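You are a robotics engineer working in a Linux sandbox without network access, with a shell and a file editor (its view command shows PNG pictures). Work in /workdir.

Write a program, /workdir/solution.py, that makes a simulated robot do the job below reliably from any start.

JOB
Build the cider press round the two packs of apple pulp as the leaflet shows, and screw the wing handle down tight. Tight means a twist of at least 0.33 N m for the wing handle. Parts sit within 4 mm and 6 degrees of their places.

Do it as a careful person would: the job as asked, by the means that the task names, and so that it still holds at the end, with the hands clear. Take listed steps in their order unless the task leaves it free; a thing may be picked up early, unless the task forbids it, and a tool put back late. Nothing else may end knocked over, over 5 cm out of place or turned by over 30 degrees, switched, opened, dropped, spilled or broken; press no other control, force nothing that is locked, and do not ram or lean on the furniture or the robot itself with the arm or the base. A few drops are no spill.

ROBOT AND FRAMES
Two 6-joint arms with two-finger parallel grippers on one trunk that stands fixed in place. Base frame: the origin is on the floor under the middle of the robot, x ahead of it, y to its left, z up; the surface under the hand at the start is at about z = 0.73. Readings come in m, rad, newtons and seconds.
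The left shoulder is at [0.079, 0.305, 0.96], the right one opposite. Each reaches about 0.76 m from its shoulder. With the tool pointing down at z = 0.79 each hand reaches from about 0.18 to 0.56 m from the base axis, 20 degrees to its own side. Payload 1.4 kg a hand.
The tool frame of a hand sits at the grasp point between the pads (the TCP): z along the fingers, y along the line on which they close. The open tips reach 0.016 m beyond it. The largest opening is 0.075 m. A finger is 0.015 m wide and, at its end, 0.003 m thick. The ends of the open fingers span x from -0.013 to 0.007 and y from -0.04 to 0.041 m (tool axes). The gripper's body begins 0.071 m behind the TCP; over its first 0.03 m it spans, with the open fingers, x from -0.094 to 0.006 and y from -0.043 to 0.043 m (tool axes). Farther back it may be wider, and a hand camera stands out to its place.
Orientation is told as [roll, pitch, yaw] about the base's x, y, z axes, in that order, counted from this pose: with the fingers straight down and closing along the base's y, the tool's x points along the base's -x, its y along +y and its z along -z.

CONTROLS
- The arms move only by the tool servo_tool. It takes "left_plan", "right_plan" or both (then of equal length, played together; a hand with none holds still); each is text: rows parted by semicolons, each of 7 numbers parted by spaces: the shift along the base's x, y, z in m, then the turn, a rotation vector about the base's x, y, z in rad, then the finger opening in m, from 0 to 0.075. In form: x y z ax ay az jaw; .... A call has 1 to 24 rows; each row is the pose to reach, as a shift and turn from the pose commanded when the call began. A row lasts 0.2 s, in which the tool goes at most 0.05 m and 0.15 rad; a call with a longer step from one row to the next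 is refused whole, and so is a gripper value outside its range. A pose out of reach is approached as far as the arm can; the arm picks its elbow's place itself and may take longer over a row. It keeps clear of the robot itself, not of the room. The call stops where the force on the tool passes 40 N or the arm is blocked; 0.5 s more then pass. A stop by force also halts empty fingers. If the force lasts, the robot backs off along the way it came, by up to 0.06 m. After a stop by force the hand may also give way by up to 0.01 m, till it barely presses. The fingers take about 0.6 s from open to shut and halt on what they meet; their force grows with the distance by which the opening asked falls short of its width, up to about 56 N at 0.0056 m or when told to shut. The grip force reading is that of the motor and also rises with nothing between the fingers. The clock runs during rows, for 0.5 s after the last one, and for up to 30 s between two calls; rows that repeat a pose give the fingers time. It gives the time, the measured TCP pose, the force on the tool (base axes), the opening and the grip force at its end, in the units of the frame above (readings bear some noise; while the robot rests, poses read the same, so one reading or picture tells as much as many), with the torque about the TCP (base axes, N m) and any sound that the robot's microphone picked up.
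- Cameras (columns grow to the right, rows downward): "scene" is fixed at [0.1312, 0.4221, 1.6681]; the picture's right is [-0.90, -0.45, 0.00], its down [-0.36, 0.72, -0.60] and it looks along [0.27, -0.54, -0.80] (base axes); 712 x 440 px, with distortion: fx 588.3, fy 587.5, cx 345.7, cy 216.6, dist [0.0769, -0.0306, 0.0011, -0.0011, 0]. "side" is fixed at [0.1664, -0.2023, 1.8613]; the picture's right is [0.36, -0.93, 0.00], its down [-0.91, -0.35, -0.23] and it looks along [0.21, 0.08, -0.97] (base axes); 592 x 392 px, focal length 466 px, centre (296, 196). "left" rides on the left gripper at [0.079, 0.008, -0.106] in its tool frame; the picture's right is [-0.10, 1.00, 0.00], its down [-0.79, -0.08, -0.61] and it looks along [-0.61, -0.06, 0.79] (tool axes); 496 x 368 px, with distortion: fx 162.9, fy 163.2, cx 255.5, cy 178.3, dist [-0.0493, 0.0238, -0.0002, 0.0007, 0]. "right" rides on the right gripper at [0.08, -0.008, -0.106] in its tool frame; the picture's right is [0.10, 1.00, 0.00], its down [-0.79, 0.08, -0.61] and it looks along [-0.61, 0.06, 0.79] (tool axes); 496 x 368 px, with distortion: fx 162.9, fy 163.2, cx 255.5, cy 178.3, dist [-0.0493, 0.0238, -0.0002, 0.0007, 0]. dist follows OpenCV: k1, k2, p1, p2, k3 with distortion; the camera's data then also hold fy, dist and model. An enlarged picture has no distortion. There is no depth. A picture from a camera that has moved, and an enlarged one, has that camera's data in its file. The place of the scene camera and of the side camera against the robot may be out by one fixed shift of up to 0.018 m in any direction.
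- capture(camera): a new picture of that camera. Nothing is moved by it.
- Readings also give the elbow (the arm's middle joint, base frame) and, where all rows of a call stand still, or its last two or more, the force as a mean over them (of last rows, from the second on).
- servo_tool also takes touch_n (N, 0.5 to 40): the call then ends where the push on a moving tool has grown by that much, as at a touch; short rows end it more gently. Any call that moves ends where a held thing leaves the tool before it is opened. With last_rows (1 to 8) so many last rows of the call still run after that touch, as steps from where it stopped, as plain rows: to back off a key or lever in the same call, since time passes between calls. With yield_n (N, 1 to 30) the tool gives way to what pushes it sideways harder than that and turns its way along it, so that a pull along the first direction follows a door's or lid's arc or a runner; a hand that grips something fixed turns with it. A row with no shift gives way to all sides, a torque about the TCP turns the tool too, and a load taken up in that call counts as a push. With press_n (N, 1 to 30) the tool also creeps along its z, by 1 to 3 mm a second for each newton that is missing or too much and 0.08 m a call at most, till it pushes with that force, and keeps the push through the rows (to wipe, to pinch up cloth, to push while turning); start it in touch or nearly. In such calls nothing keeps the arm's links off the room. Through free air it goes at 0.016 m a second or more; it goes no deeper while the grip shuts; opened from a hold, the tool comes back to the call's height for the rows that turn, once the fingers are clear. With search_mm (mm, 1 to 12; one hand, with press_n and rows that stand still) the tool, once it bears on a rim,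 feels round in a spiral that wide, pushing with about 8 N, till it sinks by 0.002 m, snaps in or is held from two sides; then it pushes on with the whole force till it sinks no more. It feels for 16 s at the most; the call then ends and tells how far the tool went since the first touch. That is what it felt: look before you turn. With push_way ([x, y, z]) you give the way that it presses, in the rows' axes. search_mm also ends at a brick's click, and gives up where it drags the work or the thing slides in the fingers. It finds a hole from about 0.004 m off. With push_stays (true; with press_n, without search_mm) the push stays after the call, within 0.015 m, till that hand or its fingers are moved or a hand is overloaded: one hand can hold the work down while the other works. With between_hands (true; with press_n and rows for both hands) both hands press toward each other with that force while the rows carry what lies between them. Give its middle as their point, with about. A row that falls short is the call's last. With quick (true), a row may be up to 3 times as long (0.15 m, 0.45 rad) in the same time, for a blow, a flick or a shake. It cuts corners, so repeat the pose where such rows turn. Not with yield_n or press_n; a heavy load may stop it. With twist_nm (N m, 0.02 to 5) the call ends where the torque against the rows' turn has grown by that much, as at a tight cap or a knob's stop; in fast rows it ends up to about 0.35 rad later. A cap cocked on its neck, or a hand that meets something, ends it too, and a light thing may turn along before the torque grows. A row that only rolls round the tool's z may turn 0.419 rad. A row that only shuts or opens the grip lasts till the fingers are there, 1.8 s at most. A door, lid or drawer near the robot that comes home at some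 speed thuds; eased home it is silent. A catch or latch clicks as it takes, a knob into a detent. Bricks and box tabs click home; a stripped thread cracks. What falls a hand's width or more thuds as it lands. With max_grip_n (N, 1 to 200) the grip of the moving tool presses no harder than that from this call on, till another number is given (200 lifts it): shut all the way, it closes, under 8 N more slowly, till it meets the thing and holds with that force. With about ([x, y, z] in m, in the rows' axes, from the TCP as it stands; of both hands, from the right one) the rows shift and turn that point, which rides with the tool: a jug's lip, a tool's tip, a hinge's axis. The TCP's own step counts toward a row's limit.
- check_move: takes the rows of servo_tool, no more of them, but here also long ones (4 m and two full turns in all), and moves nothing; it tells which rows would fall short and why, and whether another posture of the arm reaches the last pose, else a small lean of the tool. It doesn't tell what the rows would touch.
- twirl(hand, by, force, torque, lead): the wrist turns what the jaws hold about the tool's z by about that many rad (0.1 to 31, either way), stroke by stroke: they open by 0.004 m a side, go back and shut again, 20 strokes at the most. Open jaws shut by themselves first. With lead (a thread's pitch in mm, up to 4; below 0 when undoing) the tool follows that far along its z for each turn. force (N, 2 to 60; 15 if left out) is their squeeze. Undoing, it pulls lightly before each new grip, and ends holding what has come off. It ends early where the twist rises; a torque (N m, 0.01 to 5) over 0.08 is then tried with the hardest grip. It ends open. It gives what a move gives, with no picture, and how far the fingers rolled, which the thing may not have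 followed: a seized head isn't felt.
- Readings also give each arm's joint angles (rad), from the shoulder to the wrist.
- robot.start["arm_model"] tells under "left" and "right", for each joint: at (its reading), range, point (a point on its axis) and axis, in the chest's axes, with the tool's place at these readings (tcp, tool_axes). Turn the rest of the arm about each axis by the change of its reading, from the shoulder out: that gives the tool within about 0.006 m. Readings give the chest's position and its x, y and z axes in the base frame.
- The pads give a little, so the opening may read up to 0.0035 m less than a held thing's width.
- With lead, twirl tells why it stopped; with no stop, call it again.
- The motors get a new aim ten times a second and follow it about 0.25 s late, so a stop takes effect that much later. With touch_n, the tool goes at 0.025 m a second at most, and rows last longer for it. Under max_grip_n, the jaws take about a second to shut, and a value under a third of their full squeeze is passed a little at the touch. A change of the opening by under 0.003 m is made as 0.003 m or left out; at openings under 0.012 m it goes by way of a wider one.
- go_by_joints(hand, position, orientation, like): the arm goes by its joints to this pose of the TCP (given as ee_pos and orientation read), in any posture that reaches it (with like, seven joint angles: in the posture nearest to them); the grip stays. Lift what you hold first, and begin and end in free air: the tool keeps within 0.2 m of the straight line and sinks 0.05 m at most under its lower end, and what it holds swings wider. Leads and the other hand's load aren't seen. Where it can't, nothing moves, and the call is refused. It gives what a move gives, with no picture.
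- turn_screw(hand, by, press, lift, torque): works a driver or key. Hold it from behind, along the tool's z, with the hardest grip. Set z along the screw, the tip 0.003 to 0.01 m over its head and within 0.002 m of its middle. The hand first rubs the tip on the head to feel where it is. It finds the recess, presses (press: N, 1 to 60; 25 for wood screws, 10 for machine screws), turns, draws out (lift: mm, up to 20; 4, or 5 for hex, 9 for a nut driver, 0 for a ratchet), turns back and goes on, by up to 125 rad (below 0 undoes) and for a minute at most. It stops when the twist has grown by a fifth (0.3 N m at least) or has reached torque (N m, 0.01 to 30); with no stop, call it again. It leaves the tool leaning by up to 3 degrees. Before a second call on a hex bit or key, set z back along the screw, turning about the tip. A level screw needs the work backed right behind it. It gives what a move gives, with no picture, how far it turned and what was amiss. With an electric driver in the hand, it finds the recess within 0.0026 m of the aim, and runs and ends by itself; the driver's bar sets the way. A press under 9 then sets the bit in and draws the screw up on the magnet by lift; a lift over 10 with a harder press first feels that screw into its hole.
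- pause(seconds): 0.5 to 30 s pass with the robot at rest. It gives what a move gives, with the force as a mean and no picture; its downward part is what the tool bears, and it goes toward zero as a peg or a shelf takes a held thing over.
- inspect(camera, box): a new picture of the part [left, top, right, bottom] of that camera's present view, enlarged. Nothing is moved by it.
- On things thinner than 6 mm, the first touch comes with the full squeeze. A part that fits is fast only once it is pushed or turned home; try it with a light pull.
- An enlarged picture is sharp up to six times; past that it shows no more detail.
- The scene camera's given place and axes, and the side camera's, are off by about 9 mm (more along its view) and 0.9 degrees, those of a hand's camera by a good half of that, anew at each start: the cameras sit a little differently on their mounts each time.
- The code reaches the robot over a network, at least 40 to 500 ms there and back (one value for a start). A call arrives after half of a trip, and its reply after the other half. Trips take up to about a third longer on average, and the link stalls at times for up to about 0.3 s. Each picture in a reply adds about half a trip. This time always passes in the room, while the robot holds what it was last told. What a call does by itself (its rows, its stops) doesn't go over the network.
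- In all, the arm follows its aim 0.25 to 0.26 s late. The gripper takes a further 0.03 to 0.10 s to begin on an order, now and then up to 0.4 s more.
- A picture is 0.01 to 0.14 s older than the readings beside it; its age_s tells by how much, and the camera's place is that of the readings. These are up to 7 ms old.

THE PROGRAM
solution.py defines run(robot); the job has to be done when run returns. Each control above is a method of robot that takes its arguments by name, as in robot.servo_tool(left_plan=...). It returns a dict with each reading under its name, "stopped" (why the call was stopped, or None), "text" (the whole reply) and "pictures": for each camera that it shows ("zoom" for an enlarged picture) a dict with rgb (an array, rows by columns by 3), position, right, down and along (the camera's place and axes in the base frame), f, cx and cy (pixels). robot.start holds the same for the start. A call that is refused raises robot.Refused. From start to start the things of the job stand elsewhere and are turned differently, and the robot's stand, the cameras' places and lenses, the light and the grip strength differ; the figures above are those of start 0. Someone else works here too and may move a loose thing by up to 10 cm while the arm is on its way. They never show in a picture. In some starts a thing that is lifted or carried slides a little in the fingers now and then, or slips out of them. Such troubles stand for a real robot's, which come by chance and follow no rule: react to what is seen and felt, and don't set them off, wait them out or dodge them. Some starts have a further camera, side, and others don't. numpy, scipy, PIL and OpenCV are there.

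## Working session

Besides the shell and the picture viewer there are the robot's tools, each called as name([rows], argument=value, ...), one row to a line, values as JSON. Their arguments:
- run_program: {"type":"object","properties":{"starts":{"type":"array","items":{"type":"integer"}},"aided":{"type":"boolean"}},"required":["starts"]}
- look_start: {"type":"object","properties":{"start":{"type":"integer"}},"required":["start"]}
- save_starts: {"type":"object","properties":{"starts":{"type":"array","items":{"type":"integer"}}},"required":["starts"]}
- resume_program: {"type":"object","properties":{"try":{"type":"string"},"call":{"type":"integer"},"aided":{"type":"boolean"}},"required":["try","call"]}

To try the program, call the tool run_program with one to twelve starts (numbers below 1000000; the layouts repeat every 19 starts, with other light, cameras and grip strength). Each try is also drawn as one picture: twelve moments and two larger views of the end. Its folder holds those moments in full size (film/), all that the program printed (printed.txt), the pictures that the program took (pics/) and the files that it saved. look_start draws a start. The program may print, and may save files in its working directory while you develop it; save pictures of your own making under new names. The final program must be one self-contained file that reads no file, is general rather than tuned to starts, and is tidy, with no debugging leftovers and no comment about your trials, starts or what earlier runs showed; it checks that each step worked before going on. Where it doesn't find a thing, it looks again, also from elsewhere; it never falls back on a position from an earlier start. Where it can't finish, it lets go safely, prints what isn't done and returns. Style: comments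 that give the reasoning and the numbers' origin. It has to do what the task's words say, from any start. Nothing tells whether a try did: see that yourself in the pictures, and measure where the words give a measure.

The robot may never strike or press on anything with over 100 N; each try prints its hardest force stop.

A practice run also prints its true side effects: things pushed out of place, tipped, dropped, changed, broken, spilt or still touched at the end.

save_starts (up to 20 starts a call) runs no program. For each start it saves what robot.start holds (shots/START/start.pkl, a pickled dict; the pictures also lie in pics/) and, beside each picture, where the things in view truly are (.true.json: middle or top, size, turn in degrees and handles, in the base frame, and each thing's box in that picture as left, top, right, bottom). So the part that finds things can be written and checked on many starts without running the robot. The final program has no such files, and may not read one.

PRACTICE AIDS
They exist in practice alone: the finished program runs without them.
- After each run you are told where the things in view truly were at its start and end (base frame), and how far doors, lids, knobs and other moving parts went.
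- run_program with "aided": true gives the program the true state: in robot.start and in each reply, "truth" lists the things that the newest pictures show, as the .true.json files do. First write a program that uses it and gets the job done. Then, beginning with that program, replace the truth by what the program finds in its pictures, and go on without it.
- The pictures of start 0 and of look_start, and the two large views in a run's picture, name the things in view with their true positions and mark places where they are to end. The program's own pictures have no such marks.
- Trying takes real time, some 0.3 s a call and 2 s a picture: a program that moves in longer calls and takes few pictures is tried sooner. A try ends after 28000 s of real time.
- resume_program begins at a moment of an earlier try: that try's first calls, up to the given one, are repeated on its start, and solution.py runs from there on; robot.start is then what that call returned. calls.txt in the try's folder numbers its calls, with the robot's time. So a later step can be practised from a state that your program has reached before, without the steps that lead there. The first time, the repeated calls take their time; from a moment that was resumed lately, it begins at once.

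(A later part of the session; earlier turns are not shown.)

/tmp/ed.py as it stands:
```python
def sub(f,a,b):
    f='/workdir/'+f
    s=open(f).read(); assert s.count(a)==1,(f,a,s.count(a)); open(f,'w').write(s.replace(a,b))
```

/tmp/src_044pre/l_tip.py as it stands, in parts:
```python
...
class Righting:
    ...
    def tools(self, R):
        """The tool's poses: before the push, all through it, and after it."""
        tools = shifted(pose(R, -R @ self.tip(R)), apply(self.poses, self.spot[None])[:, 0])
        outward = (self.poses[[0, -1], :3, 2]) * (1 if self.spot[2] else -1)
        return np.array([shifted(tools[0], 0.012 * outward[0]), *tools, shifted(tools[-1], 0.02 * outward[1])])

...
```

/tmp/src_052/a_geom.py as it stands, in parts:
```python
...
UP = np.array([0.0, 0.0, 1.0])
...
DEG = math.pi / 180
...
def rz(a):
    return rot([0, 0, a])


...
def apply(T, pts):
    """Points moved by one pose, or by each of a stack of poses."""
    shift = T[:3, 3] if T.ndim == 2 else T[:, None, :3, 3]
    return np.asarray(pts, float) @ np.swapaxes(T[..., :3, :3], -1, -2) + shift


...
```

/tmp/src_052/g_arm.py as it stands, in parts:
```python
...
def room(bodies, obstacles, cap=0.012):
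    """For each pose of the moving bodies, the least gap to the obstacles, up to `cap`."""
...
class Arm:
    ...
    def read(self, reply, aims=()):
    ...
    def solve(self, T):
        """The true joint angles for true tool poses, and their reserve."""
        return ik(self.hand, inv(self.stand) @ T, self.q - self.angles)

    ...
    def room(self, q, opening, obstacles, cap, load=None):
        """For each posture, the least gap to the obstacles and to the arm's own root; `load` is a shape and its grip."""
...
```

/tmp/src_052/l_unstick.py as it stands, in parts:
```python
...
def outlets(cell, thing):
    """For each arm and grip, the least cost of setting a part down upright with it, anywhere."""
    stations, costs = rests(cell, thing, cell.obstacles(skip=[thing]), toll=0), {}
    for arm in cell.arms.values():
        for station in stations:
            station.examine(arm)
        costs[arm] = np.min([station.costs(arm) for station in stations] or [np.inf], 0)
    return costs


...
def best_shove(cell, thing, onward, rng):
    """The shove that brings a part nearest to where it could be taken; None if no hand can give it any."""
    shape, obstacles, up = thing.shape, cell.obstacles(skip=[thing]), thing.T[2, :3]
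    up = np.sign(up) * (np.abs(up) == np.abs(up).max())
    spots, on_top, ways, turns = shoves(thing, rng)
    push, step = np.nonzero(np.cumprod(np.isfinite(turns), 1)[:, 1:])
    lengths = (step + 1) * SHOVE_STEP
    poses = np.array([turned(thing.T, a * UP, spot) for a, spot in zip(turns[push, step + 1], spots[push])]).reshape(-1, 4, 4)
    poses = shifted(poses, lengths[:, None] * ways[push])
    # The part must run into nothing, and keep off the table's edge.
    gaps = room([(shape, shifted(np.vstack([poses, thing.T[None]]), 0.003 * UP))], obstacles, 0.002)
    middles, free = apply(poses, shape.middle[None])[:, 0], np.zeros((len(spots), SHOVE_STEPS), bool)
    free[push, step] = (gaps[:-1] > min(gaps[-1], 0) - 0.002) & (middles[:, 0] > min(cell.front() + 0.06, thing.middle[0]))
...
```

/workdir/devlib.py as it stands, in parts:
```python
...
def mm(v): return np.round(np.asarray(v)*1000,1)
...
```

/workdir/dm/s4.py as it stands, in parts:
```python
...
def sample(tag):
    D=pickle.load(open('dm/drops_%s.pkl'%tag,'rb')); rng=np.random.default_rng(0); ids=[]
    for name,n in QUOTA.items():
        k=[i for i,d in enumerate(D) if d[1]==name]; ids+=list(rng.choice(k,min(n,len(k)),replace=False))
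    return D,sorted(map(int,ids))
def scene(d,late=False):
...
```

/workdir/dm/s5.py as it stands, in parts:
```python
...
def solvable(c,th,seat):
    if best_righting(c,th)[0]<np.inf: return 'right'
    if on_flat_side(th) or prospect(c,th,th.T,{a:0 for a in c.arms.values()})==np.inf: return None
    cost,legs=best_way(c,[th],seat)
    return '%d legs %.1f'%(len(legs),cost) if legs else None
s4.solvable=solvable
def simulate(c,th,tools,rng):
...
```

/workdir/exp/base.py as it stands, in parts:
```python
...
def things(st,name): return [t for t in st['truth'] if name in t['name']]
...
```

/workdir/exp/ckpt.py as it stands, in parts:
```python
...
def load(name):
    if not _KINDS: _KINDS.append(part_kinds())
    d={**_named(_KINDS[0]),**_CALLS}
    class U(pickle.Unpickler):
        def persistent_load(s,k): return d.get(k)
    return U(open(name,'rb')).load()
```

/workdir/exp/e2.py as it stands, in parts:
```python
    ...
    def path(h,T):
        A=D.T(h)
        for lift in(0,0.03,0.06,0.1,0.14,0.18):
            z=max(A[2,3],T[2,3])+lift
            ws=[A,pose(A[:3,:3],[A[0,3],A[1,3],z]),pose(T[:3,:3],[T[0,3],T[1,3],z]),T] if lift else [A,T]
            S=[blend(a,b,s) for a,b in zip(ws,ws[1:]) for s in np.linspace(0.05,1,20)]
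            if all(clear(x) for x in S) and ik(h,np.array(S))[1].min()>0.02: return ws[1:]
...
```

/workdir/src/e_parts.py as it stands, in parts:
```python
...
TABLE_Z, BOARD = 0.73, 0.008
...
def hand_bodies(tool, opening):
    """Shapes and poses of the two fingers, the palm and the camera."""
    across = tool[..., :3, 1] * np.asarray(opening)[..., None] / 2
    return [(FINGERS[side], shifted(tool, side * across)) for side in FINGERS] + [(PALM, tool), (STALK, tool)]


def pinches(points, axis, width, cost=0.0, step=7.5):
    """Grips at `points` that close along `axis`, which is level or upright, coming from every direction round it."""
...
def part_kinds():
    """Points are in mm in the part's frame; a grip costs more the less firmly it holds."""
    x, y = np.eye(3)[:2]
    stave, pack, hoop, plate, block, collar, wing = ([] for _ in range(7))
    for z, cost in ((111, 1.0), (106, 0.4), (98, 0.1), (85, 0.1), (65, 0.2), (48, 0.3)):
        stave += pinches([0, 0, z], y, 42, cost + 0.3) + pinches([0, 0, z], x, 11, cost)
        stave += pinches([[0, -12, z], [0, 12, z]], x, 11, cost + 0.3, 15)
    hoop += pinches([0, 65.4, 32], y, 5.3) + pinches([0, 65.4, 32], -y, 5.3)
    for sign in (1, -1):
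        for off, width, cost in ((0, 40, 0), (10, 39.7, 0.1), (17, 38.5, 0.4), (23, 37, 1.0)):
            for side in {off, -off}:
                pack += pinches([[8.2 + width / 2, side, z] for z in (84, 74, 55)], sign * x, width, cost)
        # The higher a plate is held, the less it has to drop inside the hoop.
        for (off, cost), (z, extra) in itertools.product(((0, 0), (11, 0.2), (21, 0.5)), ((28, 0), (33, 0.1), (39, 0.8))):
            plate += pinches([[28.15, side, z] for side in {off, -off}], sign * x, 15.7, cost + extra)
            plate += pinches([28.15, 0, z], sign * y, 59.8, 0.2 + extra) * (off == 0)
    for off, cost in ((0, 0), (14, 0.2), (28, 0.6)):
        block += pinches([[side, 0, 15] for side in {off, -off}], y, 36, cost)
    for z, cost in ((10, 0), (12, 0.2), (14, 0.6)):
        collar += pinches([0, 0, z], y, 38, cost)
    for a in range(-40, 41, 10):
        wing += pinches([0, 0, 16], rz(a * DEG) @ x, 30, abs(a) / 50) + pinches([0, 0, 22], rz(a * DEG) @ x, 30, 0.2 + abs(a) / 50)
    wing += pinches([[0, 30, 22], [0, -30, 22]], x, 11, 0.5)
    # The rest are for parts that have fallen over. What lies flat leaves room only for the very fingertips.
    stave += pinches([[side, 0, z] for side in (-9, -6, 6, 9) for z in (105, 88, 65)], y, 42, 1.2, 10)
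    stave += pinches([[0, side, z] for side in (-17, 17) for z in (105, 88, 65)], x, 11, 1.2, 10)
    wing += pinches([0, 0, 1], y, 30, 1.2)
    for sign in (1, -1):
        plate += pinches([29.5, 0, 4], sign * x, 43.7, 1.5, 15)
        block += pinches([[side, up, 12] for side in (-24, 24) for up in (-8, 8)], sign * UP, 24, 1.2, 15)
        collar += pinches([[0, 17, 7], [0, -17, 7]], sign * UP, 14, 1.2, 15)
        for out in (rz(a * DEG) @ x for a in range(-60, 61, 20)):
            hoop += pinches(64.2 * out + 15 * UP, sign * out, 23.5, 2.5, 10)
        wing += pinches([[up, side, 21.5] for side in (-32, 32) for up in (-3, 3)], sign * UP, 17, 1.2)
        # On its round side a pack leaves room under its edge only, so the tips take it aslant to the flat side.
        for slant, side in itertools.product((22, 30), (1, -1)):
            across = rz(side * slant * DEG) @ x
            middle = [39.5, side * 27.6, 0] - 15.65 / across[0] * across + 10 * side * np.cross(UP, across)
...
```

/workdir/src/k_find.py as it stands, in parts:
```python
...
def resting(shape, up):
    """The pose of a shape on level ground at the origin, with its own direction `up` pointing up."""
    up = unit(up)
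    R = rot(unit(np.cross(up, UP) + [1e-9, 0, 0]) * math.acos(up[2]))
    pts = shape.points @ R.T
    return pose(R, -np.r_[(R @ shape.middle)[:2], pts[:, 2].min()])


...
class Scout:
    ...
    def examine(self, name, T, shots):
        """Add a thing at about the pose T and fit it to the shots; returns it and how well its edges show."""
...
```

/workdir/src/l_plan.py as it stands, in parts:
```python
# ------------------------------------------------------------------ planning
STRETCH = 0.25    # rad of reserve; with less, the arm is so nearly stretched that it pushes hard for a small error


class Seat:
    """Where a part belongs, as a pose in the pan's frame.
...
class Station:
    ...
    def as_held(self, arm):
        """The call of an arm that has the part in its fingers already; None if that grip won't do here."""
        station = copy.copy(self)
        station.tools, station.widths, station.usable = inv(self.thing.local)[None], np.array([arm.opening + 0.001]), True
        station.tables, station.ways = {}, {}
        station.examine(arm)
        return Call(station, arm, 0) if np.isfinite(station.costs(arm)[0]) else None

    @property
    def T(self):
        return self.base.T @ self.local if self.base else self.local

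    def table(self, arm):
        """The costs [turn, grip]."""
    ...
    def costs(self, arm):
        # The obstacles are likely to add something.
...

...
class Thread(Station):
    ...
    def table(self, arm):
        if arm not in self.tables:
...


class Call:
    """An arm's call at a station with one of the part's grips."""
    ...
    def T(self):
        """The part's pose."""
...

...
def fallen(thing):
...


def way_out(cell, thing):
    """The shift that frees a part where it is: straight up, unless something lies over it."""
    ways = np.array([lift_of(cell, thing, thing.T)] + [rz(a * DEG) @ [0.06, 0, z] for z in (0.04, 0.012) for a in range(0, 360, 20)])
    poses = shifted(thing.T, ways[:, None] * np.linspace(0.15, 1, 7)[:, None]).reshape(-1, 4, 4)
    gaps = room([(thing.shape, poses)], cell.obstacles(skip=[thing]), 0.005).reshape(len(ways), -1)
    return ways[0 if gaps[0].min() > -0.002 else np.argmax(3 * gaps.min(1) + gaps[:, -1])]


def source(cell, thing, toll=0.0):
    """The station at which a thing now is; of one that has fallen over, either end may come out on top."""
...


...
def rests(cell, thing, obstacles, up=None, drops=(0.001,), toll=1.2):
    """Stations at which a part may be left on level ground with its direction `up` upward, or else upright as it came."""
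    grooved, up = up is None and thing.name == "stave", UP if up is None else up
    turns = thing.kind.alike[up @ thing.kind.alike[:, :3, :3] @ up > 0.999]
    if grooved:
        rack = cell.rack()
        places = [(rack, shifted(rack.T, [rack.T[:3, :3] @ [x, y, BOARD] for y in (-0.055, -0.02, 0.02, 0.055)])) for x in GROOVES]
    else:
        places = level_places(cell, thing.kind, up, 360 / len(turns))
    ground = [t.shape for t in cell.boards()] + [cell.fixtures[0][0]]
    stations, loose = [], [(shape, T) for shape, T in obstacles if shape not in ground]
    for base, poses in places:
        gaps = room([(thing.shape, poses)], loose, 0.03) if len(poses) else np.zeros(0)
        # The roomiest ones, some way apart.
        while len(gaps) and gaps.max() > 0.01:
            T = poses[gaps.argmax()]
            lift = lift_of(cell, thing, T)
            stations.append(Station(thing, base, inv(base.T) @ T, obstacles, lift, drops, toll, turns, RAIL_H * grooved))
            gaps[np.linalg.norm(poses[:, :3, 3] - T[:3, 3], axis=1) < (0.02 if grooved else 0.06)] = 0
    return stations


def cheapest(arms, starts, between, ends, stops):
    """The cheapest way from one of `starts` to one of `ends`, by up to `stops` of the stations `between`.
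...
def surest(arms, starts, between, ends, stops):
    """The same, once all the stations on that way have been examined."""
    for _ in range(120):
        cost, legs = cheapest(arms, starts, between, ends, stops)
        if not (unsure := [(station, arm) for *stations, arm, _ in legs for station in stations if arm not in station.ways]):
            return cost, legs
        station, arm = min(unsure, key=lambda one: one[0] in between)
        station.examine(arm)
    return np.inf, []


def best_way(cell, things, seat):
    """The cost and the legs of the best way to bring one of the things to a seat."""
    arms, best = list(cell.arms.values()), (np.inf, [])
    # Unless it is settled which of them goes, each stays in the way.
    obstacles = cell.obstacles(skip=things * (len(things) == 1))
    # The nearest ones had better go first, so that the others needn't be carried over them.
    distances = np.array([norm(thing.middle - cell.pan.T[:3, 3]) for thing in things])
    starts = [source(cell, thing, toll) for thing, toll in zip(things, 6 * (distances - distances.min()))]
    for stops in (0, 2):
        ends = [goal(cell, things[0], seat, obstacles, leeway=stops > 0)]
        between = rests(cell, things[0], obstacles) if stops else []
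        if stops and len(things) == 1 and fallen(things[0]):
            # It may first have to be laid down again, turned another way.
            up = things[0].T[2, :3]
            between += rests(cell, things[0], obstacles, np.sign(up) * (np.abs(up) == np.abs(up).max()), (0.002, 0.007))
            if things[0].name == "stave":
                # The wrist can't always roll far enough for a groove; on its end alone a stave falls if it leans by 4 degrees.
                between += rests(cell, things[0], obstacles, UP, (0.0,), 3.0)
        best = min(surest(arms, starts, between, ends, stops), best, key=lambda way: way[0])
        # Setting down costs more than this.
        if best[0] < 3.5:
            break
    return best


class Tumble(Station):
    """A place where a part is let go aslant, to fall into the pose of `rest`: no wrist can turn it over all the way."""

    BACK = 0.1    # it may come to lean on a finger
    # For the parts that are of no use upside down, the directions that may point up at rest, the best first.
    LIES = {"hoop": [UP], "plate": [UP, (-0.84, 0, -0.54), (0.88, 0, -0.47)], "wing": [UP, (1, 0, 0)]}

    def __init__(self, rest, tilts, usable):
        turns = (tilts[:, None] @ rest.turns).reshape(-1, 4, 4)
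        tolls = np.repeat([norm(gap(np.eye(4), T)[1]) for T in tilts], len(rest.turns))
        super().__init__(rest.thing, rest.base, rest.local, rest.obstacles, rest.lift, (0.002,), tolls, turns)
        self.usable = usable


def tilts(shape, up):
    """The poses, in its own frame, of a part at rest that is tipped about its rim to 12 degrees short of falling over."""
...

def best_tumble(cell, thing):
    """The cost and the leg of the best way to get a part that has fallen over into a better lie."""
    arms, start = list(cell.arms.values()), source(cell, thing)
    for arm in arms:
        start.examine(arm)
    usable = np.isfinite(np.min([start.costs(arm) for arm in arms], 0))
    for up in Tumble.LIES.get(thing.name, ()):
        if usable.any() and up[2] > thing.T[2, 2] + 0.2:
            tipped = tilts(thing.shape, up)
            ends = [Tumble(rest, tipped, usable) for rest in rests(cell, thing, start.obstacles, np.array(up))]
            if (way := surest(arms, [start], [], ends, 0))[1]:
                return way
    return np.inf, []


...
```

```bash
cd /workdir && export OMP_NUM_THREADS=1 && cat > /tmp/q.py <<'EOF'
import sys,time; sys.path.insert(0,'/workdir/dm')
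from model import *
import s4
D,_=s4.sample('new')
def tell(c,th,tag):
    t=time.time(); st=source(c,th); n=[]
    for arm in c.arms.values(): st.examine(arm); n.append(int(np.isfinite(st.costs(arm)).sum()))
    cost,legs=best_tumble(c,th); s=''
    if legs:
        a,b,arm,g=legs[0]; A,B=Call(a,arm,g),Call(b,arm,g); s='%s w%s e%d>%d at %s up %s to %s'%(arm.hand,mm(A.width),math.asin(-(A.T@A.grip)[2,2])/DEG,math.asin(-(B.T@B.grip)[2,2])/DEG,np.round(B.T[:2,3],2),np.round(B.T[2,:3],2),np.round(b.T[2,:3],1))
    print(tag,th.name,np.round(th.middle,2),np.round(th.T[2,:3],1),'grips',n,'%.1f'%cost,s,'%.0fs'%(time.time()-t),flush=True)
if __name__=='__main__':
  for f,name in (('runs/052_start88/ck618.pkl','plate'),('runs/052_start93/ck981.pkl','wing')):
    w,steps=load(f)[:2]; c=w.cell; tell(c,[t for t in c.things if t.name==name and not t.fitted][0],f[5:16])
  for i in (197,366,546,706,867,1026,1357,1497,875,205,216,376,556,727,1038,1516,377,427,259,1086,1247):
    c,th,seat=s4.scene(D[i]); tell(c,th,i)
EOF
python3 /tmp/q.py
```

```text
052_start88 plate [0.62 0.06 0.74] [-0.8 -0.  -0.5] grips [0, 0] inf  0s
052_start93 wing [ 0.34 -0.33  0.75] [-0. -0. -1.] grips [0, 74] inf  15s
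197 hoop [ 0.45 -0.23  0.76] [ 0.3 -0.1 -0.9] grips [0, 33] 3.7 right w23.5 e52>21 at [ 0.53 -0.21] up [ 0.78 -0.45  0.44] to [-0.  0.  1.] 2s
366 hoop [ 0.57 -0.15  0.75] [ 0.   0.1 -1. ] grips [1, 37] 5.3 right w23.5 e43>21 at [ 0.54 -0.15] up [ 0.   -0.9   0.44] to [0. 0. 1.] 2s
546 hoop [ 0.51 -0.07  0.75] [-0.   0.1 -1. ] grips [19, 39] inf  3s
706 hoop [ 0.57 -0.42  0.76] [ 0. -0. -1.] grips [0, 43] 6.1 right w23.5 e39>3 at [ 0.57 -0.38] up [ 0.   -0.9   0.44] to [0. 0. 1.] 2s
867 hoop [ 0.6  -0.08  0.75] [ 0.  -0.1 -1. ] grips [2, 30] 4.9 right w23.5 e38>23 at [ 0.58 -0.08] up [0.78 0.45 0.44] to [0. 0. 1.] 2s
1026 hoop [ 0.53 -0.46  0.76] [ 0. -0. -1.] grips [0, 53] 3.9 right w23.5 e40>21 at [ 0.39 -0.14] up [0.78 0.45 0.44] to [-0.  0.  1.] 3s
1357 hoop [ 0.62 -0.18  0.75] [ 0.   0.1 -1. ] grips [0, 42] 6.9 right w23.5 e42>23 at [ 0.58 -0.16] up [0.45 0.78 0.44] to [0. 0. 1.] 2s
1497 hoop [ 0.55 -0.2   0.75] [ 0.  -0.1 -1. ] grips [1, 54] 6.4 right w23.5 e48>9 at [ 0.57 -0.2 ] up [-0.45 -0.78  0.44] to [-0.  0.  1.] 3s
875 plate [ 0.59 -0.04  0.75] [-0.8 -0.  -0.5] grips [0, 0] inf  0s
205 plate [ 0.56 -0.11  0.75] [-0.8 -0.  -0.5] grips [0, 0] inf  0s
216 plate [ 0.31 -0.1   0.75] [-0.8  0.  -0.5] grips [0, 0] inf  0s
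376 plate [ 0.49 -0.11  0.75] [-0.9 -0.3 -0.3] grips [0, 0] inf  0s
556 plate [0.59 0.02 0.75] [ 0.8  0.  -0.5] grips [0, 0] inf  0s
727 plate [ 0.43 -0.32  0.75] [ 0.5  0.  -0.9] grips [0, 0] inf  0s
1038 plate [ 0.68 -0.3   0.77] [ 0.6 -0.5 -0.6] grips [0, 0] inf  0s
1516 plate [ 0.46 -0.18  0.75] [-0.8  0.2 -0.6] grips [0, 0] inf  0s
377 plate [0.51 0.04 0.88] [-0.5 -0.5 -0.6] grips [0, 0] inf  0s
427 wing [ 0.39 -0.14  0.75] [-0. -0. -1.] grips [8, 58] inf  14s
259 wing [0.36 0.12 0.74] [ 0.  0. -1.] grips [23, 17] inf  15s
1086 wing [ 0.41 -0.36  0.75] [-0.3 -0.1 -1. ] grips [0, 45] inf  17s
1247 wing [ 0.49 -0.22  0.75] [ 0. -0. -1.] grips [0, 77] inf  14s
```

```bash
cd /workdir && export OMP_NUM_THREADS=1 && python3 - <<'EOF'
exec(open('/tmp/ed.py').read())
sub('src/e_parts.py','''        plate += pinches([29.5, 0, 4], sign * x, 43.7, 1.5, 15)
''','''        plate += pinches([29.5, 0, 4], sign * x, 43.7, 1.5, 15) + pinches([[21, 0, 24], [35, 0, 24]], sign * y, 59.8, 1.2)
''')
EOF
cat > /tmp/q2.py <<'EOF'
import sys; sys.path.insert(0,'/tmp')
from q import *
c,th,seat=s4.scene(D[1247]); st=source(c,th); arm=c.arms['right']; st.examine(arm); K=th.kind
ok=np.isfinite(st.costs(arm)); y=np.abs(K.tools[:,1,1])>0.99
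print('y grips',y.sum(),np.round(K.tools[y][:,:3,2],2)[::4].tolist(),'usable',(ok&y).sum(),np.round(K.tools[ok&y][:,:3,2],2).tolist())
t=tilts(th.shape,np.array([1,0,0.])); R=resting(th.shape,np.array([1,0,0.])); print(np.round([(R@T)[2,:3] for T in t],2).tolist())
for i in (216,205,556,727): 
    c,th,seat=s4.scene(D[i]); tell(c,th,i)
EOF
python3 /tmp/q2.py
```

```text
y grips 16 [[0.0, 0.0, 1.0], [-1.0, 0.0, -0.0], [-0.87, 0.0, 0.5], [-0.5, 0.0, 0.87]] usable 8 [[0.0, 0.0, 1.0], [-0.79, 0.0, 0.61], [-0.71, 0.0, 0.71], [-0.61, 0.0, 0.79], [-0.5, 0.0, 0.87], [-0.38, 0.0, 0.92], [-0.26, 0.0, 0.97], [-0.13, 0.0, 0.99]]
[[0.96, 0.0, 0.28], [0.91, 0.0, 0.41], [0.85, 0.0, 0.53], [0.96, -0.14, 0.24], [0.91, -0.2, 0.35], [0.85, -0.26, 0.46], [0.77, -0.32, 0.56], [0.96, -0.14, -0.24], [0.96, 0.0, -0.28], [0.91, 0.0, -0.41], [0.96, 0.14, -0.24], [0.96, 0.14, 0.24], [0.91, 0.2, 0.35], [0.85, 0.26, 0.46], [0.77, 0.32, 0.56]]
216 plate [ 0.31 -0.1   0.75] [-0.8  0.  -0.5] grips [0, 0] inf  0s
205 plate [ 0.56 -0.11  0.75] [-0.8 -0.  -0.5] grips [0, 0] inf  0s
556 plate [0.59 0.02 0.75] [ 0.8  0.  -0.5] grips [0, 0] inf  0s
727 plate [ 0.43 -0.32  0.75] [ 0.5  0.  -0.9] grips [0, 0] inf  0s
```

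```bash
cd /workdir && export OMP_NUM_THREADS=1 && cat > /tmp/q2.py <<'EOF'
import sys; sys.path.insert(0,'/tmp')
from q import *
c,th,seat=s4.scene(D[1247]); st=source(c,th); arm=c.arms['right']; st.examine(arm); K=th.kind
ok=np.isfinite(st.costs(arm)); up=np.array([1,0,0]); t=tilts(th.shape,up); rs=rests(c,th,st.obstacles,up); print(len(rs))
E=[Tumble(r,t,ok) for r in rs]; n=[np.isfinite(e.table(arm)).sum() for e in E]; print(np.array(n))
y=np.abs(K.tools[:,1,1])>0.99
for e in [E[k] for k in np.argsort(n)[-3:]]:
    a=np.isfinite(e.table(arm)).any(0); e.examine(arm); print(a.sum(),(a&y).sum(),np.isfinite(e.table(arm)).sum())
c,th,seat=s4.scene(D[216]); st=source(c,th); K=th.kind; y=(np.abs(K.tools[:,1,1])>0.99)&(K.costs>1.1)
T=th.T@K.tools[y]; low=lambda sh,P:apply(P,sh.points)[...,2].min(1)-TABLE_Z
for k in np.nonzero((T[:,2,2]<-0.5))[0]:
    b=hand_bodies(T[k:k+1],np.array([0.066])); print(mm(apply(K.tools[y][k],[0,0,.006])),np.round(K.tools[y][k][:3,2],2),'e%d'%(math.asin(-T[k,2,2])/DEG),[mm(low(*x))[0] for x in b],np.round(arm.solve(T[k])[1],2))
EOF
python3 /tmp/q2.py
```

```text
412
[16 14 11  8  4  0  5  0  0  0  0  0  4  8  8  8  9  1  1  1  1  0  0  0  0  0  0  0  0  0  0  0  0  0  0  9  5  1  0  0  0  3  0  0  0  0  0 14 11  8  6  5  4  4  1  0
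  0  0  0  0  0  0  0  0  0  0  0  0  0 12  8  0  0  0  4  0  0  4  0  0  0 17 15 16 13 14 12  8  4  5  4  2  0  0  0  0  0  0  0  0  0  0  0  0 15 15  1  0  0  0  0  0
  0  0  0  0  8 12 24 24 18 16 18 16 15 15 15 15 15  8 15 12  6  0  3  0  0  0  0  0  0 17 12  4  0  0  0  0  0  0  0 15 15 17 24 25 21 19 23 20 18 27 30 23 21 23 32 27
 22 33 16  0  0 17 17 16 15 12 15  8  0  0  1 18  9  1  1  2 17  6  4  8  7 24 20 15 31 29 27 25 31 30 23  0  0  0  0  0  0  5 18 21 19  0  8 10  8 10  9 10 14  9 15  9
  4  1 22 16 10 43 38 33 37 48 44 40 48 44 38 25 31 20 15  0  2  1  2 12 13 12 13 13 15  7 14 16 35 25 19 14 43 38 30 27 53 49 48 58 58 58 55 53 56 47 33 32 31  0 10 11
 16 18 17 16 20 20 16 20 12 64 58 54 35 60 61 58 45 60 63 59 53 55 59 50 47 54 41 47 49 36 23 25 25 25 23 25 22 18 13 30  4 39 10 51 58 61 60 48 55 58 58 46 51 55 58 33
 42 46 51 23 27 35 30 36 56 46 36 37 36 35 33 33 29 16  9  0 36 30 33 42 46 51 24 34 41 36 11 22 21  0  7 16  3  0 44 32 22  0 26 27 28 27 17 12 10  4  0 21  0  0  0  9
 14 25 32  2  5  9 14  0  0  0  0  0  0  0  0  0 20  8  0  0]
38 5 15
38 5 15
39 5 15
[21.  0. 24.] [0.99 0.   0.13] e64 [np.float64(8.5), np.float64(8.5), np.float64(37.6), np.float64(107.1)] -0.09
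[21.  0. 24.] [ 1.  0. -0.] e57 [np.float64(8.3), np.float64(8.3), np.float64(23.1), np.float64(98.2)] -0.06
[21.  0. 24.] [ 0.99  0.   -0.13] e49 [np.float64(3.3), np.float64(3.2), np.float64(8.5), np.float64(87.8)] -0.04
[21.  0. 24.] [ 0.97  0.   -0.26] e42 [np.float64(-9.5), np.float64(-9.5), np.float64(-5.8), np.float64(76.3)] -0.03
[21.  0. 24.] [ 0.92  0.   -0.38] e34 [np.float64(-21.7), np.float64(-21.7), np.float64(-19.8), np.float64(63.9)] -0.05
[35.  0. 24.] [ 1.  0. -0.] e57 [np.float64(-3.5), np.float64(-3.5), np.float64(11.3), np.float64(86.4)] -0.09
[35.  0. 24.] [ 0.99  0.   -0.13] e49 [np.float64(-8.5), np.float64(-8.6), np.float64(-3.2), np.float64(76.0)] -0.07
[35.  0. 24.] [ 0.97  0.   -0.26] e42 [np.float64(-21.2), np.float64(-21.3), np.float64(-17.6), np.float64(64.5)] -0.07
[35.  0. 24.] [ 0.92  0.   -0.38] e34 [np.float64(-33.5), np.float64(-33.5), np.float64(-31.6), np.float64(52.1)] -0.09
```

```bash
cd /workdir && export OMP_NUM_THREADS=1 && python3 - <<'EOF'
exec(open('/tmp/ed.py').read())
sub('src/e_parts.py','''    wing += pinches([0, 0, 1], y, 30, 1.2)
    for sign in (1, -1):
''','''    for sign in (1, -1):
        wing += pinches([0, 0, 1], sign * y, 30, 1.2)
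        plate += pinches([[9, 0, 6.5]] + [rz(a * DEG) @ [47, 0, 6.5] for a in (0, -20, 20, -65, 65)], sign * UP, 13, 1.2, 15)
''')
sub('src/l_plan.py','''        station.examine(arm)
    return np.inf, []


def best_way''','''        station.examine(arm)
    for station, arm in itertools.product(starts + between + ends, arms):
        if arm not in station.ways:
            station.table(arm)[:] = np.inf
    return cheapest(arms, starts, between, ends, stops)


def best_way''')
sub('src/l_plan.py','''    """The same, once all the stations on that way have been examined."""''','''    """The same, by examined stations only; the most promising ones are examined first, and the rest written off in the end."""''')
sub('src/l_plan.py','''def best_tumble(cell, thing):''','''def tumbles(cell, thing, obstacles, usable):
    """For each better lie of a part that has fallen over, the stations from which it would fall into that."""
    for up in Tumble.LIES.get(thing.name, ()):
        if usable.any() and up[2] > thing.T[2, 2] + 0.2:
            tipped = tilts(thing.shape, up)
            yield [Tumble(rest, tipped, usable) for rest in rests(cell, thing, obstacles, np.array(up))]


def best_tumble(cell, thing):''')
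sub('src/l_plan.py','''    usable = np.isfinite(np.min([start.costs(arm) for arm in arms], 0))
    for up in Tumble.LIES.get(thing.name, ()):
        if usable.any() and up[2] > thing.T[2, 2] + 0.2:
            tipped = tilts(thing.shape, up)
            ends = [Tumble(rest, tipped, usable) for rest in rests(cell, thing, start.obstacles, np.array(up))]
            if (way := surest(arms, [start], [], ends, 0))[1]:
                return way
''','''    for ends in tumbles(cell, thing, start.obstacles, np.isfinite(np.min([start.costs(arm) for arm in arms], 0))):
        if (way := surest(arms, [start], [], ends, 0))[1]:
            return way
''')
sub('src/l_unstick.py','''    """For each arm and grip, the least cost of setting a part down upright with it, anywhere."""
    stations, costs = rests(cell, thing, cell.obstacles(skip=[thing]), toll=0), {}
''','''    """For each arm and grip, the least cost of setting a part down upright with it, or in a better lie, anywhere."""
    obstacles, costs = cell.obstacles(skip=[thing]), {}
    stations = rests(cell, thing, obstacles, toll=0)
    for many in tumbles(cell, thing, obstacles, thing.kind.tools[:, :3, 2] @ thing.T[2, :3] < -0.3):
        stations += many[::1 + len(many) // 30]
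''')
EOF
python3 /tmp/q.py | grep -v hoop
```

```text
052_start88 plate [0.62 0.06 0.74] [-0.8 -0.  -0.5] grips [0, 0] inf  0s
052_start93 wing [ 0.34 -0.33  0.75] [-0. -0. -1.] grips [0, 81] 3.8 right w30.0 e67>46 at [ 0.31 -0.39] up [ 0.91  0.   -0.41] to [1. 0. 0.] 13s
875 plate [ 0.59 -0.04  0.75] [-0.8 -0.  -0.5] grips [0, 0] inf  0s
205 plate [ 0.56 -0.11  0.75] [-0.8 -0.  -0.5] grips [0, 0] inf  0s
216 plate [ 0.31 -0.1   0.75] [-0.8  0.  -0.5] grips [0, 1] 4.8 right w13.0 e54>23 at [ 0.42 -0.36] up [-0.35  0.2   0.91] to [0. 0. 1.] 9s
376 plate [ 0.49 -0.11  0.75] [-0.9 -0.3 -0.3] grips [0, 0] inf  0s
556 plate [0.59 0.02 0.75] [ 0.8  0.  -0.5] grips [0, 0] inf  0s
727 plate [ 0.43 -0.32  0.75] [ 0.5  0.  -0.9] grips [0, 1] 2.3 right w13.0 e31>15 at [ 0.61 -0.42] up [ 0.26 -0.46  0.85] to [-0.  0.  1.] 9s
1038 plate [ 0.68 -0.3   0.77] [ 0.6 -0.5 -0.6] grips [0, 0] inf  0s
1516 plate [ 0.46 -0.18  0.75] [-0.8  0.2 -0.6] grips [2, 1] 2.8 left w13.0 e48>20 at [0.61 0.06] up [-0.2   0.35  0.91] to [-0.  0.  1.] 11s
377 plate [0.51 0.04 0.88] [-0.5 -0.5 -0.6] grips [3, 0] 1.9 left w13.0 e32>27 at [ 0.42 -0.2 ] up [-0.46 -0.26  0.85] to [0. 0. 1.] 11s
427 wing [ 0.39 -0.14  0.75] [-0. -0. -1.] grips [13, 66] 3.1 right w11.0 e75>23 at [ 0.38 -0.34] up [ 0.91  0.   -0.41] to [1. 0. 0.] 13s
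259 wing [0.36 0.12 0.74] [ 0.  0. -1.] grips [27, 21] 3.7 left w30.0 e45>60 at [0.28 0.34] up [ 0.96  0.   -0.28] to [1. 0. 0.] 13s
1086 wing [ 0.41 -0.36  0.75] [-0.3 -0.1 -1. ] grips [0, 51] 3.7 right w30.0 e35>53 at [ 0.31 -0.37] up [ 0.96  0.   -0.28] to [1. 0. 0.] 14s
1247 wing [ 0.49 -0.22  0.75] [ 0. -0. -1.] grips [0, 85] 3.5 right w30.0 e45>60 at [ 0.43 -0.38] up [ 0.96  0.   -0.28] to [1. 0. 0.] 13s
```

```bash
cd /workdir && export OMP_NUM_THREADS=1 && cat > /tmp/q2.py <<'EOF'
import sys; sys.path.insert(0,'/tmp')
from q import *
for i in (216,205,875,556):
    c,th,seat=s4.scene(D[i]); st=source(c,th); K=th.kind; y=(np.abs(K.tools[:,2,1])>0.99)
    T=th.T@K.tools[y]; low=lambda sh,P:apply(P,sh.points)[...,2].min(1)-TABLE_Z; arm=c.arms['right']; print(i,np.round(th.middle,2),'x axis',np.round(th.T[:3,0],2),'z axis',np.round(th.T[:3,2],2),'pan',np.round(c.pan.T[:2,3],2),y.sum(),mm(st.lift))
    for k in np.nonzero((T[:,2,2]<-0.3))[0]:
        b=hand_bodies(T[k:k+1],np.array([0.02])); L=[mm(low(*x))[0] for x in b]; q,r=arm.solve(T[k:k+1])
        if min(L)>1 and (i==216 or r[0]>0): print('  ',mm(apply(K.tools[y][k],[0,0,.006])),'z',np.round(T[k][:3,2],2),'e%d'%(math.asin(-T[k,2,2])/DEG),min(L),'res %.2f'%r[0],'room',mm(arm.room(q,0.02,st.obstacles,0.01)[0]))
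EOF
python3 /tmp/q2.py; sed -n 1,80p src/b_kin.py | grep -n -i -A12 "def ik\|LIMITS\|RANGES" | head -60
```

```text
216 [ 0.31 -0.1   0.75] x axis [ 0.54  0.01 -0.84] z axis [-0.84 -0.01 -0.54] pan [ 0.43 -0.01] 50 [ 0.  0. 25.]
   [ 19.9 -42.6   6.5] z [ 0.37  0.71 -0.6 ] e36 14.5 res 0.30 room -7.8
   [ 19.9 -42.6   6.5] z [ 0.46  0.51 -0.73] e46 14.2 res 0.41 room -2.7
   [ 19.9 -42.6   6.5] z [ 0.52  0.27 -0.81] e54 14.4 res 0.61 room -0.2
   [ 19.9 -42.6   6.5] z [ 0.54  0.01 -0.84] e57 14.5 res 0.87 room -1.6
   [ 19.9 -42.6   6.5] z [ 0.52 -0.25 -0.81] e54 13.9 res 0.91 room -2.2
   [ 19.9 -42.6   6.5] z [ 0.47 -0.49 -0.73] e46 13.3 res 0.59 room -2.2
   [19.9 42.6  6.5] z [ 0.39 -0.7  -0.6 ] e36 14.6 res -0.97 room -5.5
   [19.9 42.6  6.5] z [ 0.47 -0.49 -0.73] e46 14.3 res -0.64 room -4.5
   [19.9 42.6  6.5] z [ 0.52 -0.25 -0.81] e54 14.6 res -0.33 room -5.2
   [19.9 42.6  6.5] z [ 0.54  0.01 -0.84] e57 14.5 res -0.07 room -0.4
   [19.9 42.6  6.5] z [ 0.52  0.27 -0.81] e54 13.7 res 0.13 room 2.0
   [19.9 42.6  6.5] z [ 0.46  0.51 -0.73] e46 13.4 res 0.21 room -5.3
205 [ 0.56 -0.11  0.75] x axis [-0.26 -0.47 -0.84] z axis [ 0.4   0.74 -0.54] pan [ 0.44 -0.01] 50 [ 0.  0. 25.]
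   [19.9 42.6  6.5] z [ 0.22 -0.65 -0.73] e46 13.3 res 0.08 room -5.4
875 [ 0.59 -0.04  0.75] x axis [-0.36  0.39 -0.85] z axis [ 0.56 -0.64 -0.53] pan [0.52 0.11] 50 [ 0.  0. 25.]
556 [0.59 0.02 0.75] x axis [-0.05  0.54  0.84] z axis [-0.07  0.84 -0.54] pan [0.48 0.14] 50 [ 0.  0. 25.]
51:def ik(hand, T, bias=np.zeros(6)):
52-    """Joint angles (elbow up) for tool poses T[..., 4, 4], and the reserve of each.
53-
54-    The reserve is the smallest distance to a joint's limit or to the stretched
55:    elbow, in rad; it is negative for a pose out of reach. The limits hold for
56-    the motors' readings, which are short of the true angles by `bias`.
57-    """
58-    x, z, p = T[..., :3, 0], T[..., :3, 2], T[..., :3, 3]
59-    w = p - TOOL_OFF * x - TOOL_LEN * z
60-    dx, dy = w[..., 0] - SWIVEL_X, w[..., 1] - SIDE[hand] * SWIVEL_Y
61-    swivel = np.arctan2(dy, dx)
62-    c, s = np.cos(swivel), np.sin(swivel)
63-    zu, zv = c * z[..., 0] + s * z[..., 1], c * z[..., 1] - s * z[..., 0]
64-    pitch = np.arctan2(-zu, -z[..., 2])
65-    yaw = np.arcsin(np.clip(zv, -1, 1))
66-    u = np.hypot(dx, dy) - SHOULDER_OUT + WRIST * np.sin(pitch)
67-    h = w[..., 2] - SHOULDER_Z + WRIST * np.cos(pitch)
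```

```bash
cd /workdir && export OMP_NUM_THREADS=1 && python3 - <<'EOF'
exec(open('/tmp/ed.py').read())
sub('src/e_parts.py','''        plate += pinches([[9, 0, 6.5]] + [rz(a * DEG) @ [47, 0, 6.5] for a in (0, -20, 20, -65, 65)], sign * UP, 13, 1.2, 15)
''','''        rim = [[6, 0, 6.5], [50, 0, 6.5]] + [[out, side, 6.5] for out, off in ((8, 26), (14, 43), (44, 23)) for side in (off, -off)]
        plate += pinches(rim, sign * UP, 13, 1.2, 15)
''')
sub('dm/s5.py','''    cost,legs=best_way(c,[th],seat)
''','''    cost,legs=best_way(c,[th],seat)
    if not legs and fallen(th) and best_tumble(c,th)[1]: return 'tumble'
''')
EOF
python3 /tmp/q.py | grep plate; (timeout 280 python3 dm/s5.py new 875 376 > dm/sh3a.txt 2>&1 &); timeout 280 python3 dm/s5.py new 205 556 ; cat dm/sh3a.txt
```

```text
052_start88 plate [0.62 0.06 0.74] [-0.8 -0.  -0.5] grips [0, 0] inf  0s
875 plate [ 0.59 -0.04  0.75] [-0.8 -0.  -0.5] grips [0, 3] 2.5 right w13.0 e37>22 at [ 0.59 -0.16] up [-0.53  0.    0.85] to [0. 0. 1.] 11s
205 plate [ 0.56 -0.11  0.75] [-0.8 -0.  -0.5] grips [0, 0] inf  0s
216 plate [ 0.31 -0.1   0.75] [-0.8  0.  -0.5] grips [0, 1] 3.3 right w13.0 e46>23 at [ 0.39 -0.25] up [-0.35 -0.2   0.91] to [0. 0. 1.] 13s
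376 plate [ 0.49 -0.11  0.75] [-0.9 -0.3 -0.3] grips [0, 18] 2.4 right w13.0 e69>22 at [ 0.48 -0.19] up [-0.46  0.26  0.85] to [0. 0. 1.] 15s
556 plate [0.59 0.02 0.75] [ 0.8  0.  -0.5] grips [0, 0] inf  0s
727 plate [ 0.43 -0.32  0.75] [ 0.5  0.  -0.9] grips [0, 4] 2.6 right w13.0 e31>20 at [ 0.61 -0.47] up [ 0.35 -0.2   0.91] to [0. 0. 1.] 17s
1038 plate [ 0.68 -0.3   0.77] [ 0.6 -0.5 -0.6] grips [0, 0] inf  0s
1516 plate [ 0.46 -0.18  0.75] [-0.8  0.2 -0.6] grips [7, 6] 2.5 right w13.0 e32>27 at [ 0.6  -0.14] up [-0.46  0.26  0.85] to [0. 0. 1.] 15s
377 plate [0.51 0.04 0.88] [-0.5 -0.5 -0.6] grips [6, 0] 1.9 left w13.0 e32>27 at [ 0.42 -0.2 ] up [-0.46 -0.26  0.85] to [0. 0. 1.] 12s
205 77_458_plate [ 0.558 -0.111  0.745] up [-0.84 -0.   -0.54] table | 3 legs 9.4 after 3 188s
875 85_419_plate [ 0.592 -0.035  0.746] up [-0.85 -0.01 -0.53] table | 3 legs 8.5 after 0 175s
```

```bash
cd /workdir && export OMP_NUM_THREADS=1 && python3 - <<'EOF'
exec(open('/tmp/ed.py').read())
sub('src/l_plan.py','''    # For the parts that are of no use upside down, the directions that may point up at rest, the best first.
    LIES = {"hoop": [UP], "plate": [UP, (-0.84, 0, -0.54), (0.88, 0, -0.47)], "wing": [UP, (1, 0, 0)]}
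''','')
sub('src/l_plan.py','''    for up in Tumble.LIES.get(thing.name, ()):
''','''    for up in np.array(LIES.get(thing.name, [])):
''')
sub('src/l_plan.py','rests(cell, thing, obstacles, np.array(up))]','rests(cell, thing, obstacles, up)]')
sub('src/l_plan.py','''STRETCH = 0.25    # rad of reserve; with less, the arm is so nearly stretched that it pushes hard for a small error
''','''STRETCH = 0.25    # rad of reserve; with less, the arm is so nearly stretched that it pushes hard for a small error
# The parts that are of no use upside down, and which of their directions can point up on level ground, the best first.
LIES = {"hoop": [UP, -UP], "plate": [UP, (-0.84, 0, -0.54), (0.88, 0, -0.47), -UP], "wing": [UP, (1, 0, 0), (-1, 0, 0), -UP]}
''')
sub('src/l_plan.py','''def way_out(cell, thing):''','''def lie_of(thing):
    """The direction of a part that would point up if it leaned on nothing."""
    ups = np.array(LIES.get(thing.name, [*np.eye(3), *-np.eye(3)]))
    return ups[np.argmax(ups @ thing.T[2, :3])]


def way_out(cell, thing):''')
sub('src/l_plan.py','''            up = things[0].T[2, :3]
            between += rests(cell, things[0], obstacles, np.sign(up) * (np.abs(up) == np.abs(up).max()), (0.002, 0.007))
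''','''            between += rests(cell, things[0], obstacles, lie_of(things[0]), (0.002, 0.007))
''')
sub('src/l_unstick.py','''    shape, obstacles, up = thing.shape, cell.obstacles(skip=[thing]), thing.T[2, :3]
    up = np.sign(up) * (np.abs(up) == np.abs(up).max())
''','''    shape, obstacles, up = thing.shape, cell.obstacles(skip=[thing]), lie_of(thing)
''')
EOF
grep -n "up @ thing.kind.alike" src/l_plan.py; sed -i 's/    turns = thing.kind.alike\[up @ thing.kind.alike\[:, :3, :3\] @ up > 0.999\]/    turns = thing.kind.alike[up @ thing.kind.alike[:, :3, :3] @ up > 0.999 * up @ up]/' src/l_plan.py; grep -n "up @ thing.kind.alike" src/l_plan.py
cat > /tmp/q3.py <<'EOF'
import sys; sys.path.insert(0,'/tmp')
from q import *
import cProfile,pstats
c,th,seat=s4.scene(D[875]); pr=cProfile.Profile(); pr.enable()
t=time.time(); r=best_way(c,[th],seat); print(r[0],len(r[1]),time.time()-t)
t=time.time(); o=outlets(c,th); print([np.isfinite(v).sum() for v in o.values()],time.time()-t); pr.disable()
pstats.Stats(pr).sort_stats('cumtime').print_stats(12)
EOF
python3 /tmp/q3.py | cut -c1-140 | grep -v '^$' | head -22; echo "052_start93 981" > resume.txt; ./mk.sh exp/w1.py
```

```text
236:    turns = thing.kind.alike[up @ thing.kind.alike[:, :3, :3] @ up > 0.999]
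236:    turns = thing.kind.alike[up @ thing.kind.alike[:, :3, :3] @ up > 0.999 * up @ up]
inf 0 9.006768465042114
[np.int64(634), np.int64(638)] 174.56587934494019
         20893537 function calls (20893493 primitive calls) in 183.560 seconds
   Ordered by: cumulative time
   List reduced from 214 to 12 due to restriction <12>
   ncalls  tottime  percall  cumtime  percall filename:lineno(function)
        1    0.003    0.003  174.553  174.553 /workdir/src/l_unstick.py:44(outlets)
      338    0.141    0.000  173.406    0.513 /workdir/src/l_plan.py:89(examine)
     2393    0.234    0.000  171.220    0.072 /workdir/src/l_plan.py:95(cost_of)
    97902   24.633    0.000  168.125    0.002 /workdir/src/c_shape.py:190(clearance)
     3211    0.153    0.000  153.762    0.048 /workdir/src/g_arm.py:119(room)
     3325    2.459    0.001  151.964    0.046 /workdir/src/g_arm.py:6(room)
  1689089   96.371    0.000   96.371    0.000 {method 'reduce' of 'numpy.ufunc' objects}
    97276    1.344    0.000   80.687    0.001 /workdir/src/c_shape.py:182(distance)
   659298   18.385    0.000   79.045    0.000 /workdir/src/c_shape.py:24(distance)
   901193    0.325    0.000   58.764    0.000 {method 'max' of 'numpy.ndarray' objects}
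   315671    0.162    0.000   28.641    0.000 {method 'all' of 'numpy.ndarray' objects}
```

```bash
cd /workdir && ls && cat resume.txt && wc -l src/*.py && cat mk.sh && ls runs | tail -20
```

```text
__pycache__
count.txt
devlib.py
dm
drops
exp
fake.py
lg
mk.sh
mont.py
pics
replay.py
resume.txt
runs
scenes
shots
solution.py
src
start0
tr.py
052_start93 981
   122 src/a_geom.py
    80 src/b_kin.py
   207 src/c_shape.py
    88 src/d_view.py
   252 src/e_parts.py
   111 src/f_belief.py
   224 src/g_arm.py
   141 src/h_sight.py
   213 src/i_cell.py
   186 src/j_route.py
   324 src/k_find.py
   204 src/k_hunt.py
   395 src/l_plan.py
   100 src/l_tip.py
   178 src/l_unstick.py
   307 src/m_work.py
   162 src/n_wing.py
    34 src/z_job.py
  3328 total
#!/bin/bash
# mk.sh exp/eX.py : development build ; mk.sh final : the real thing
cd /workdir
if [ "$1" = final ]; then cat src/*.py > solution.py; else cat src/*.py exp/dev.py exp/wbase.py "$@" > solution.py; fi
python3 -m py_compile solution.py
043_start83
043_start84
043_start85
043_start86
043_start87
044_start82
045_start76
046_start18
047_start1
048_start83
049_start76
050_start76
051_start80
052_start88
052_start89
052_start90
052_start91
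052_start92
052_start93
053_start94
```

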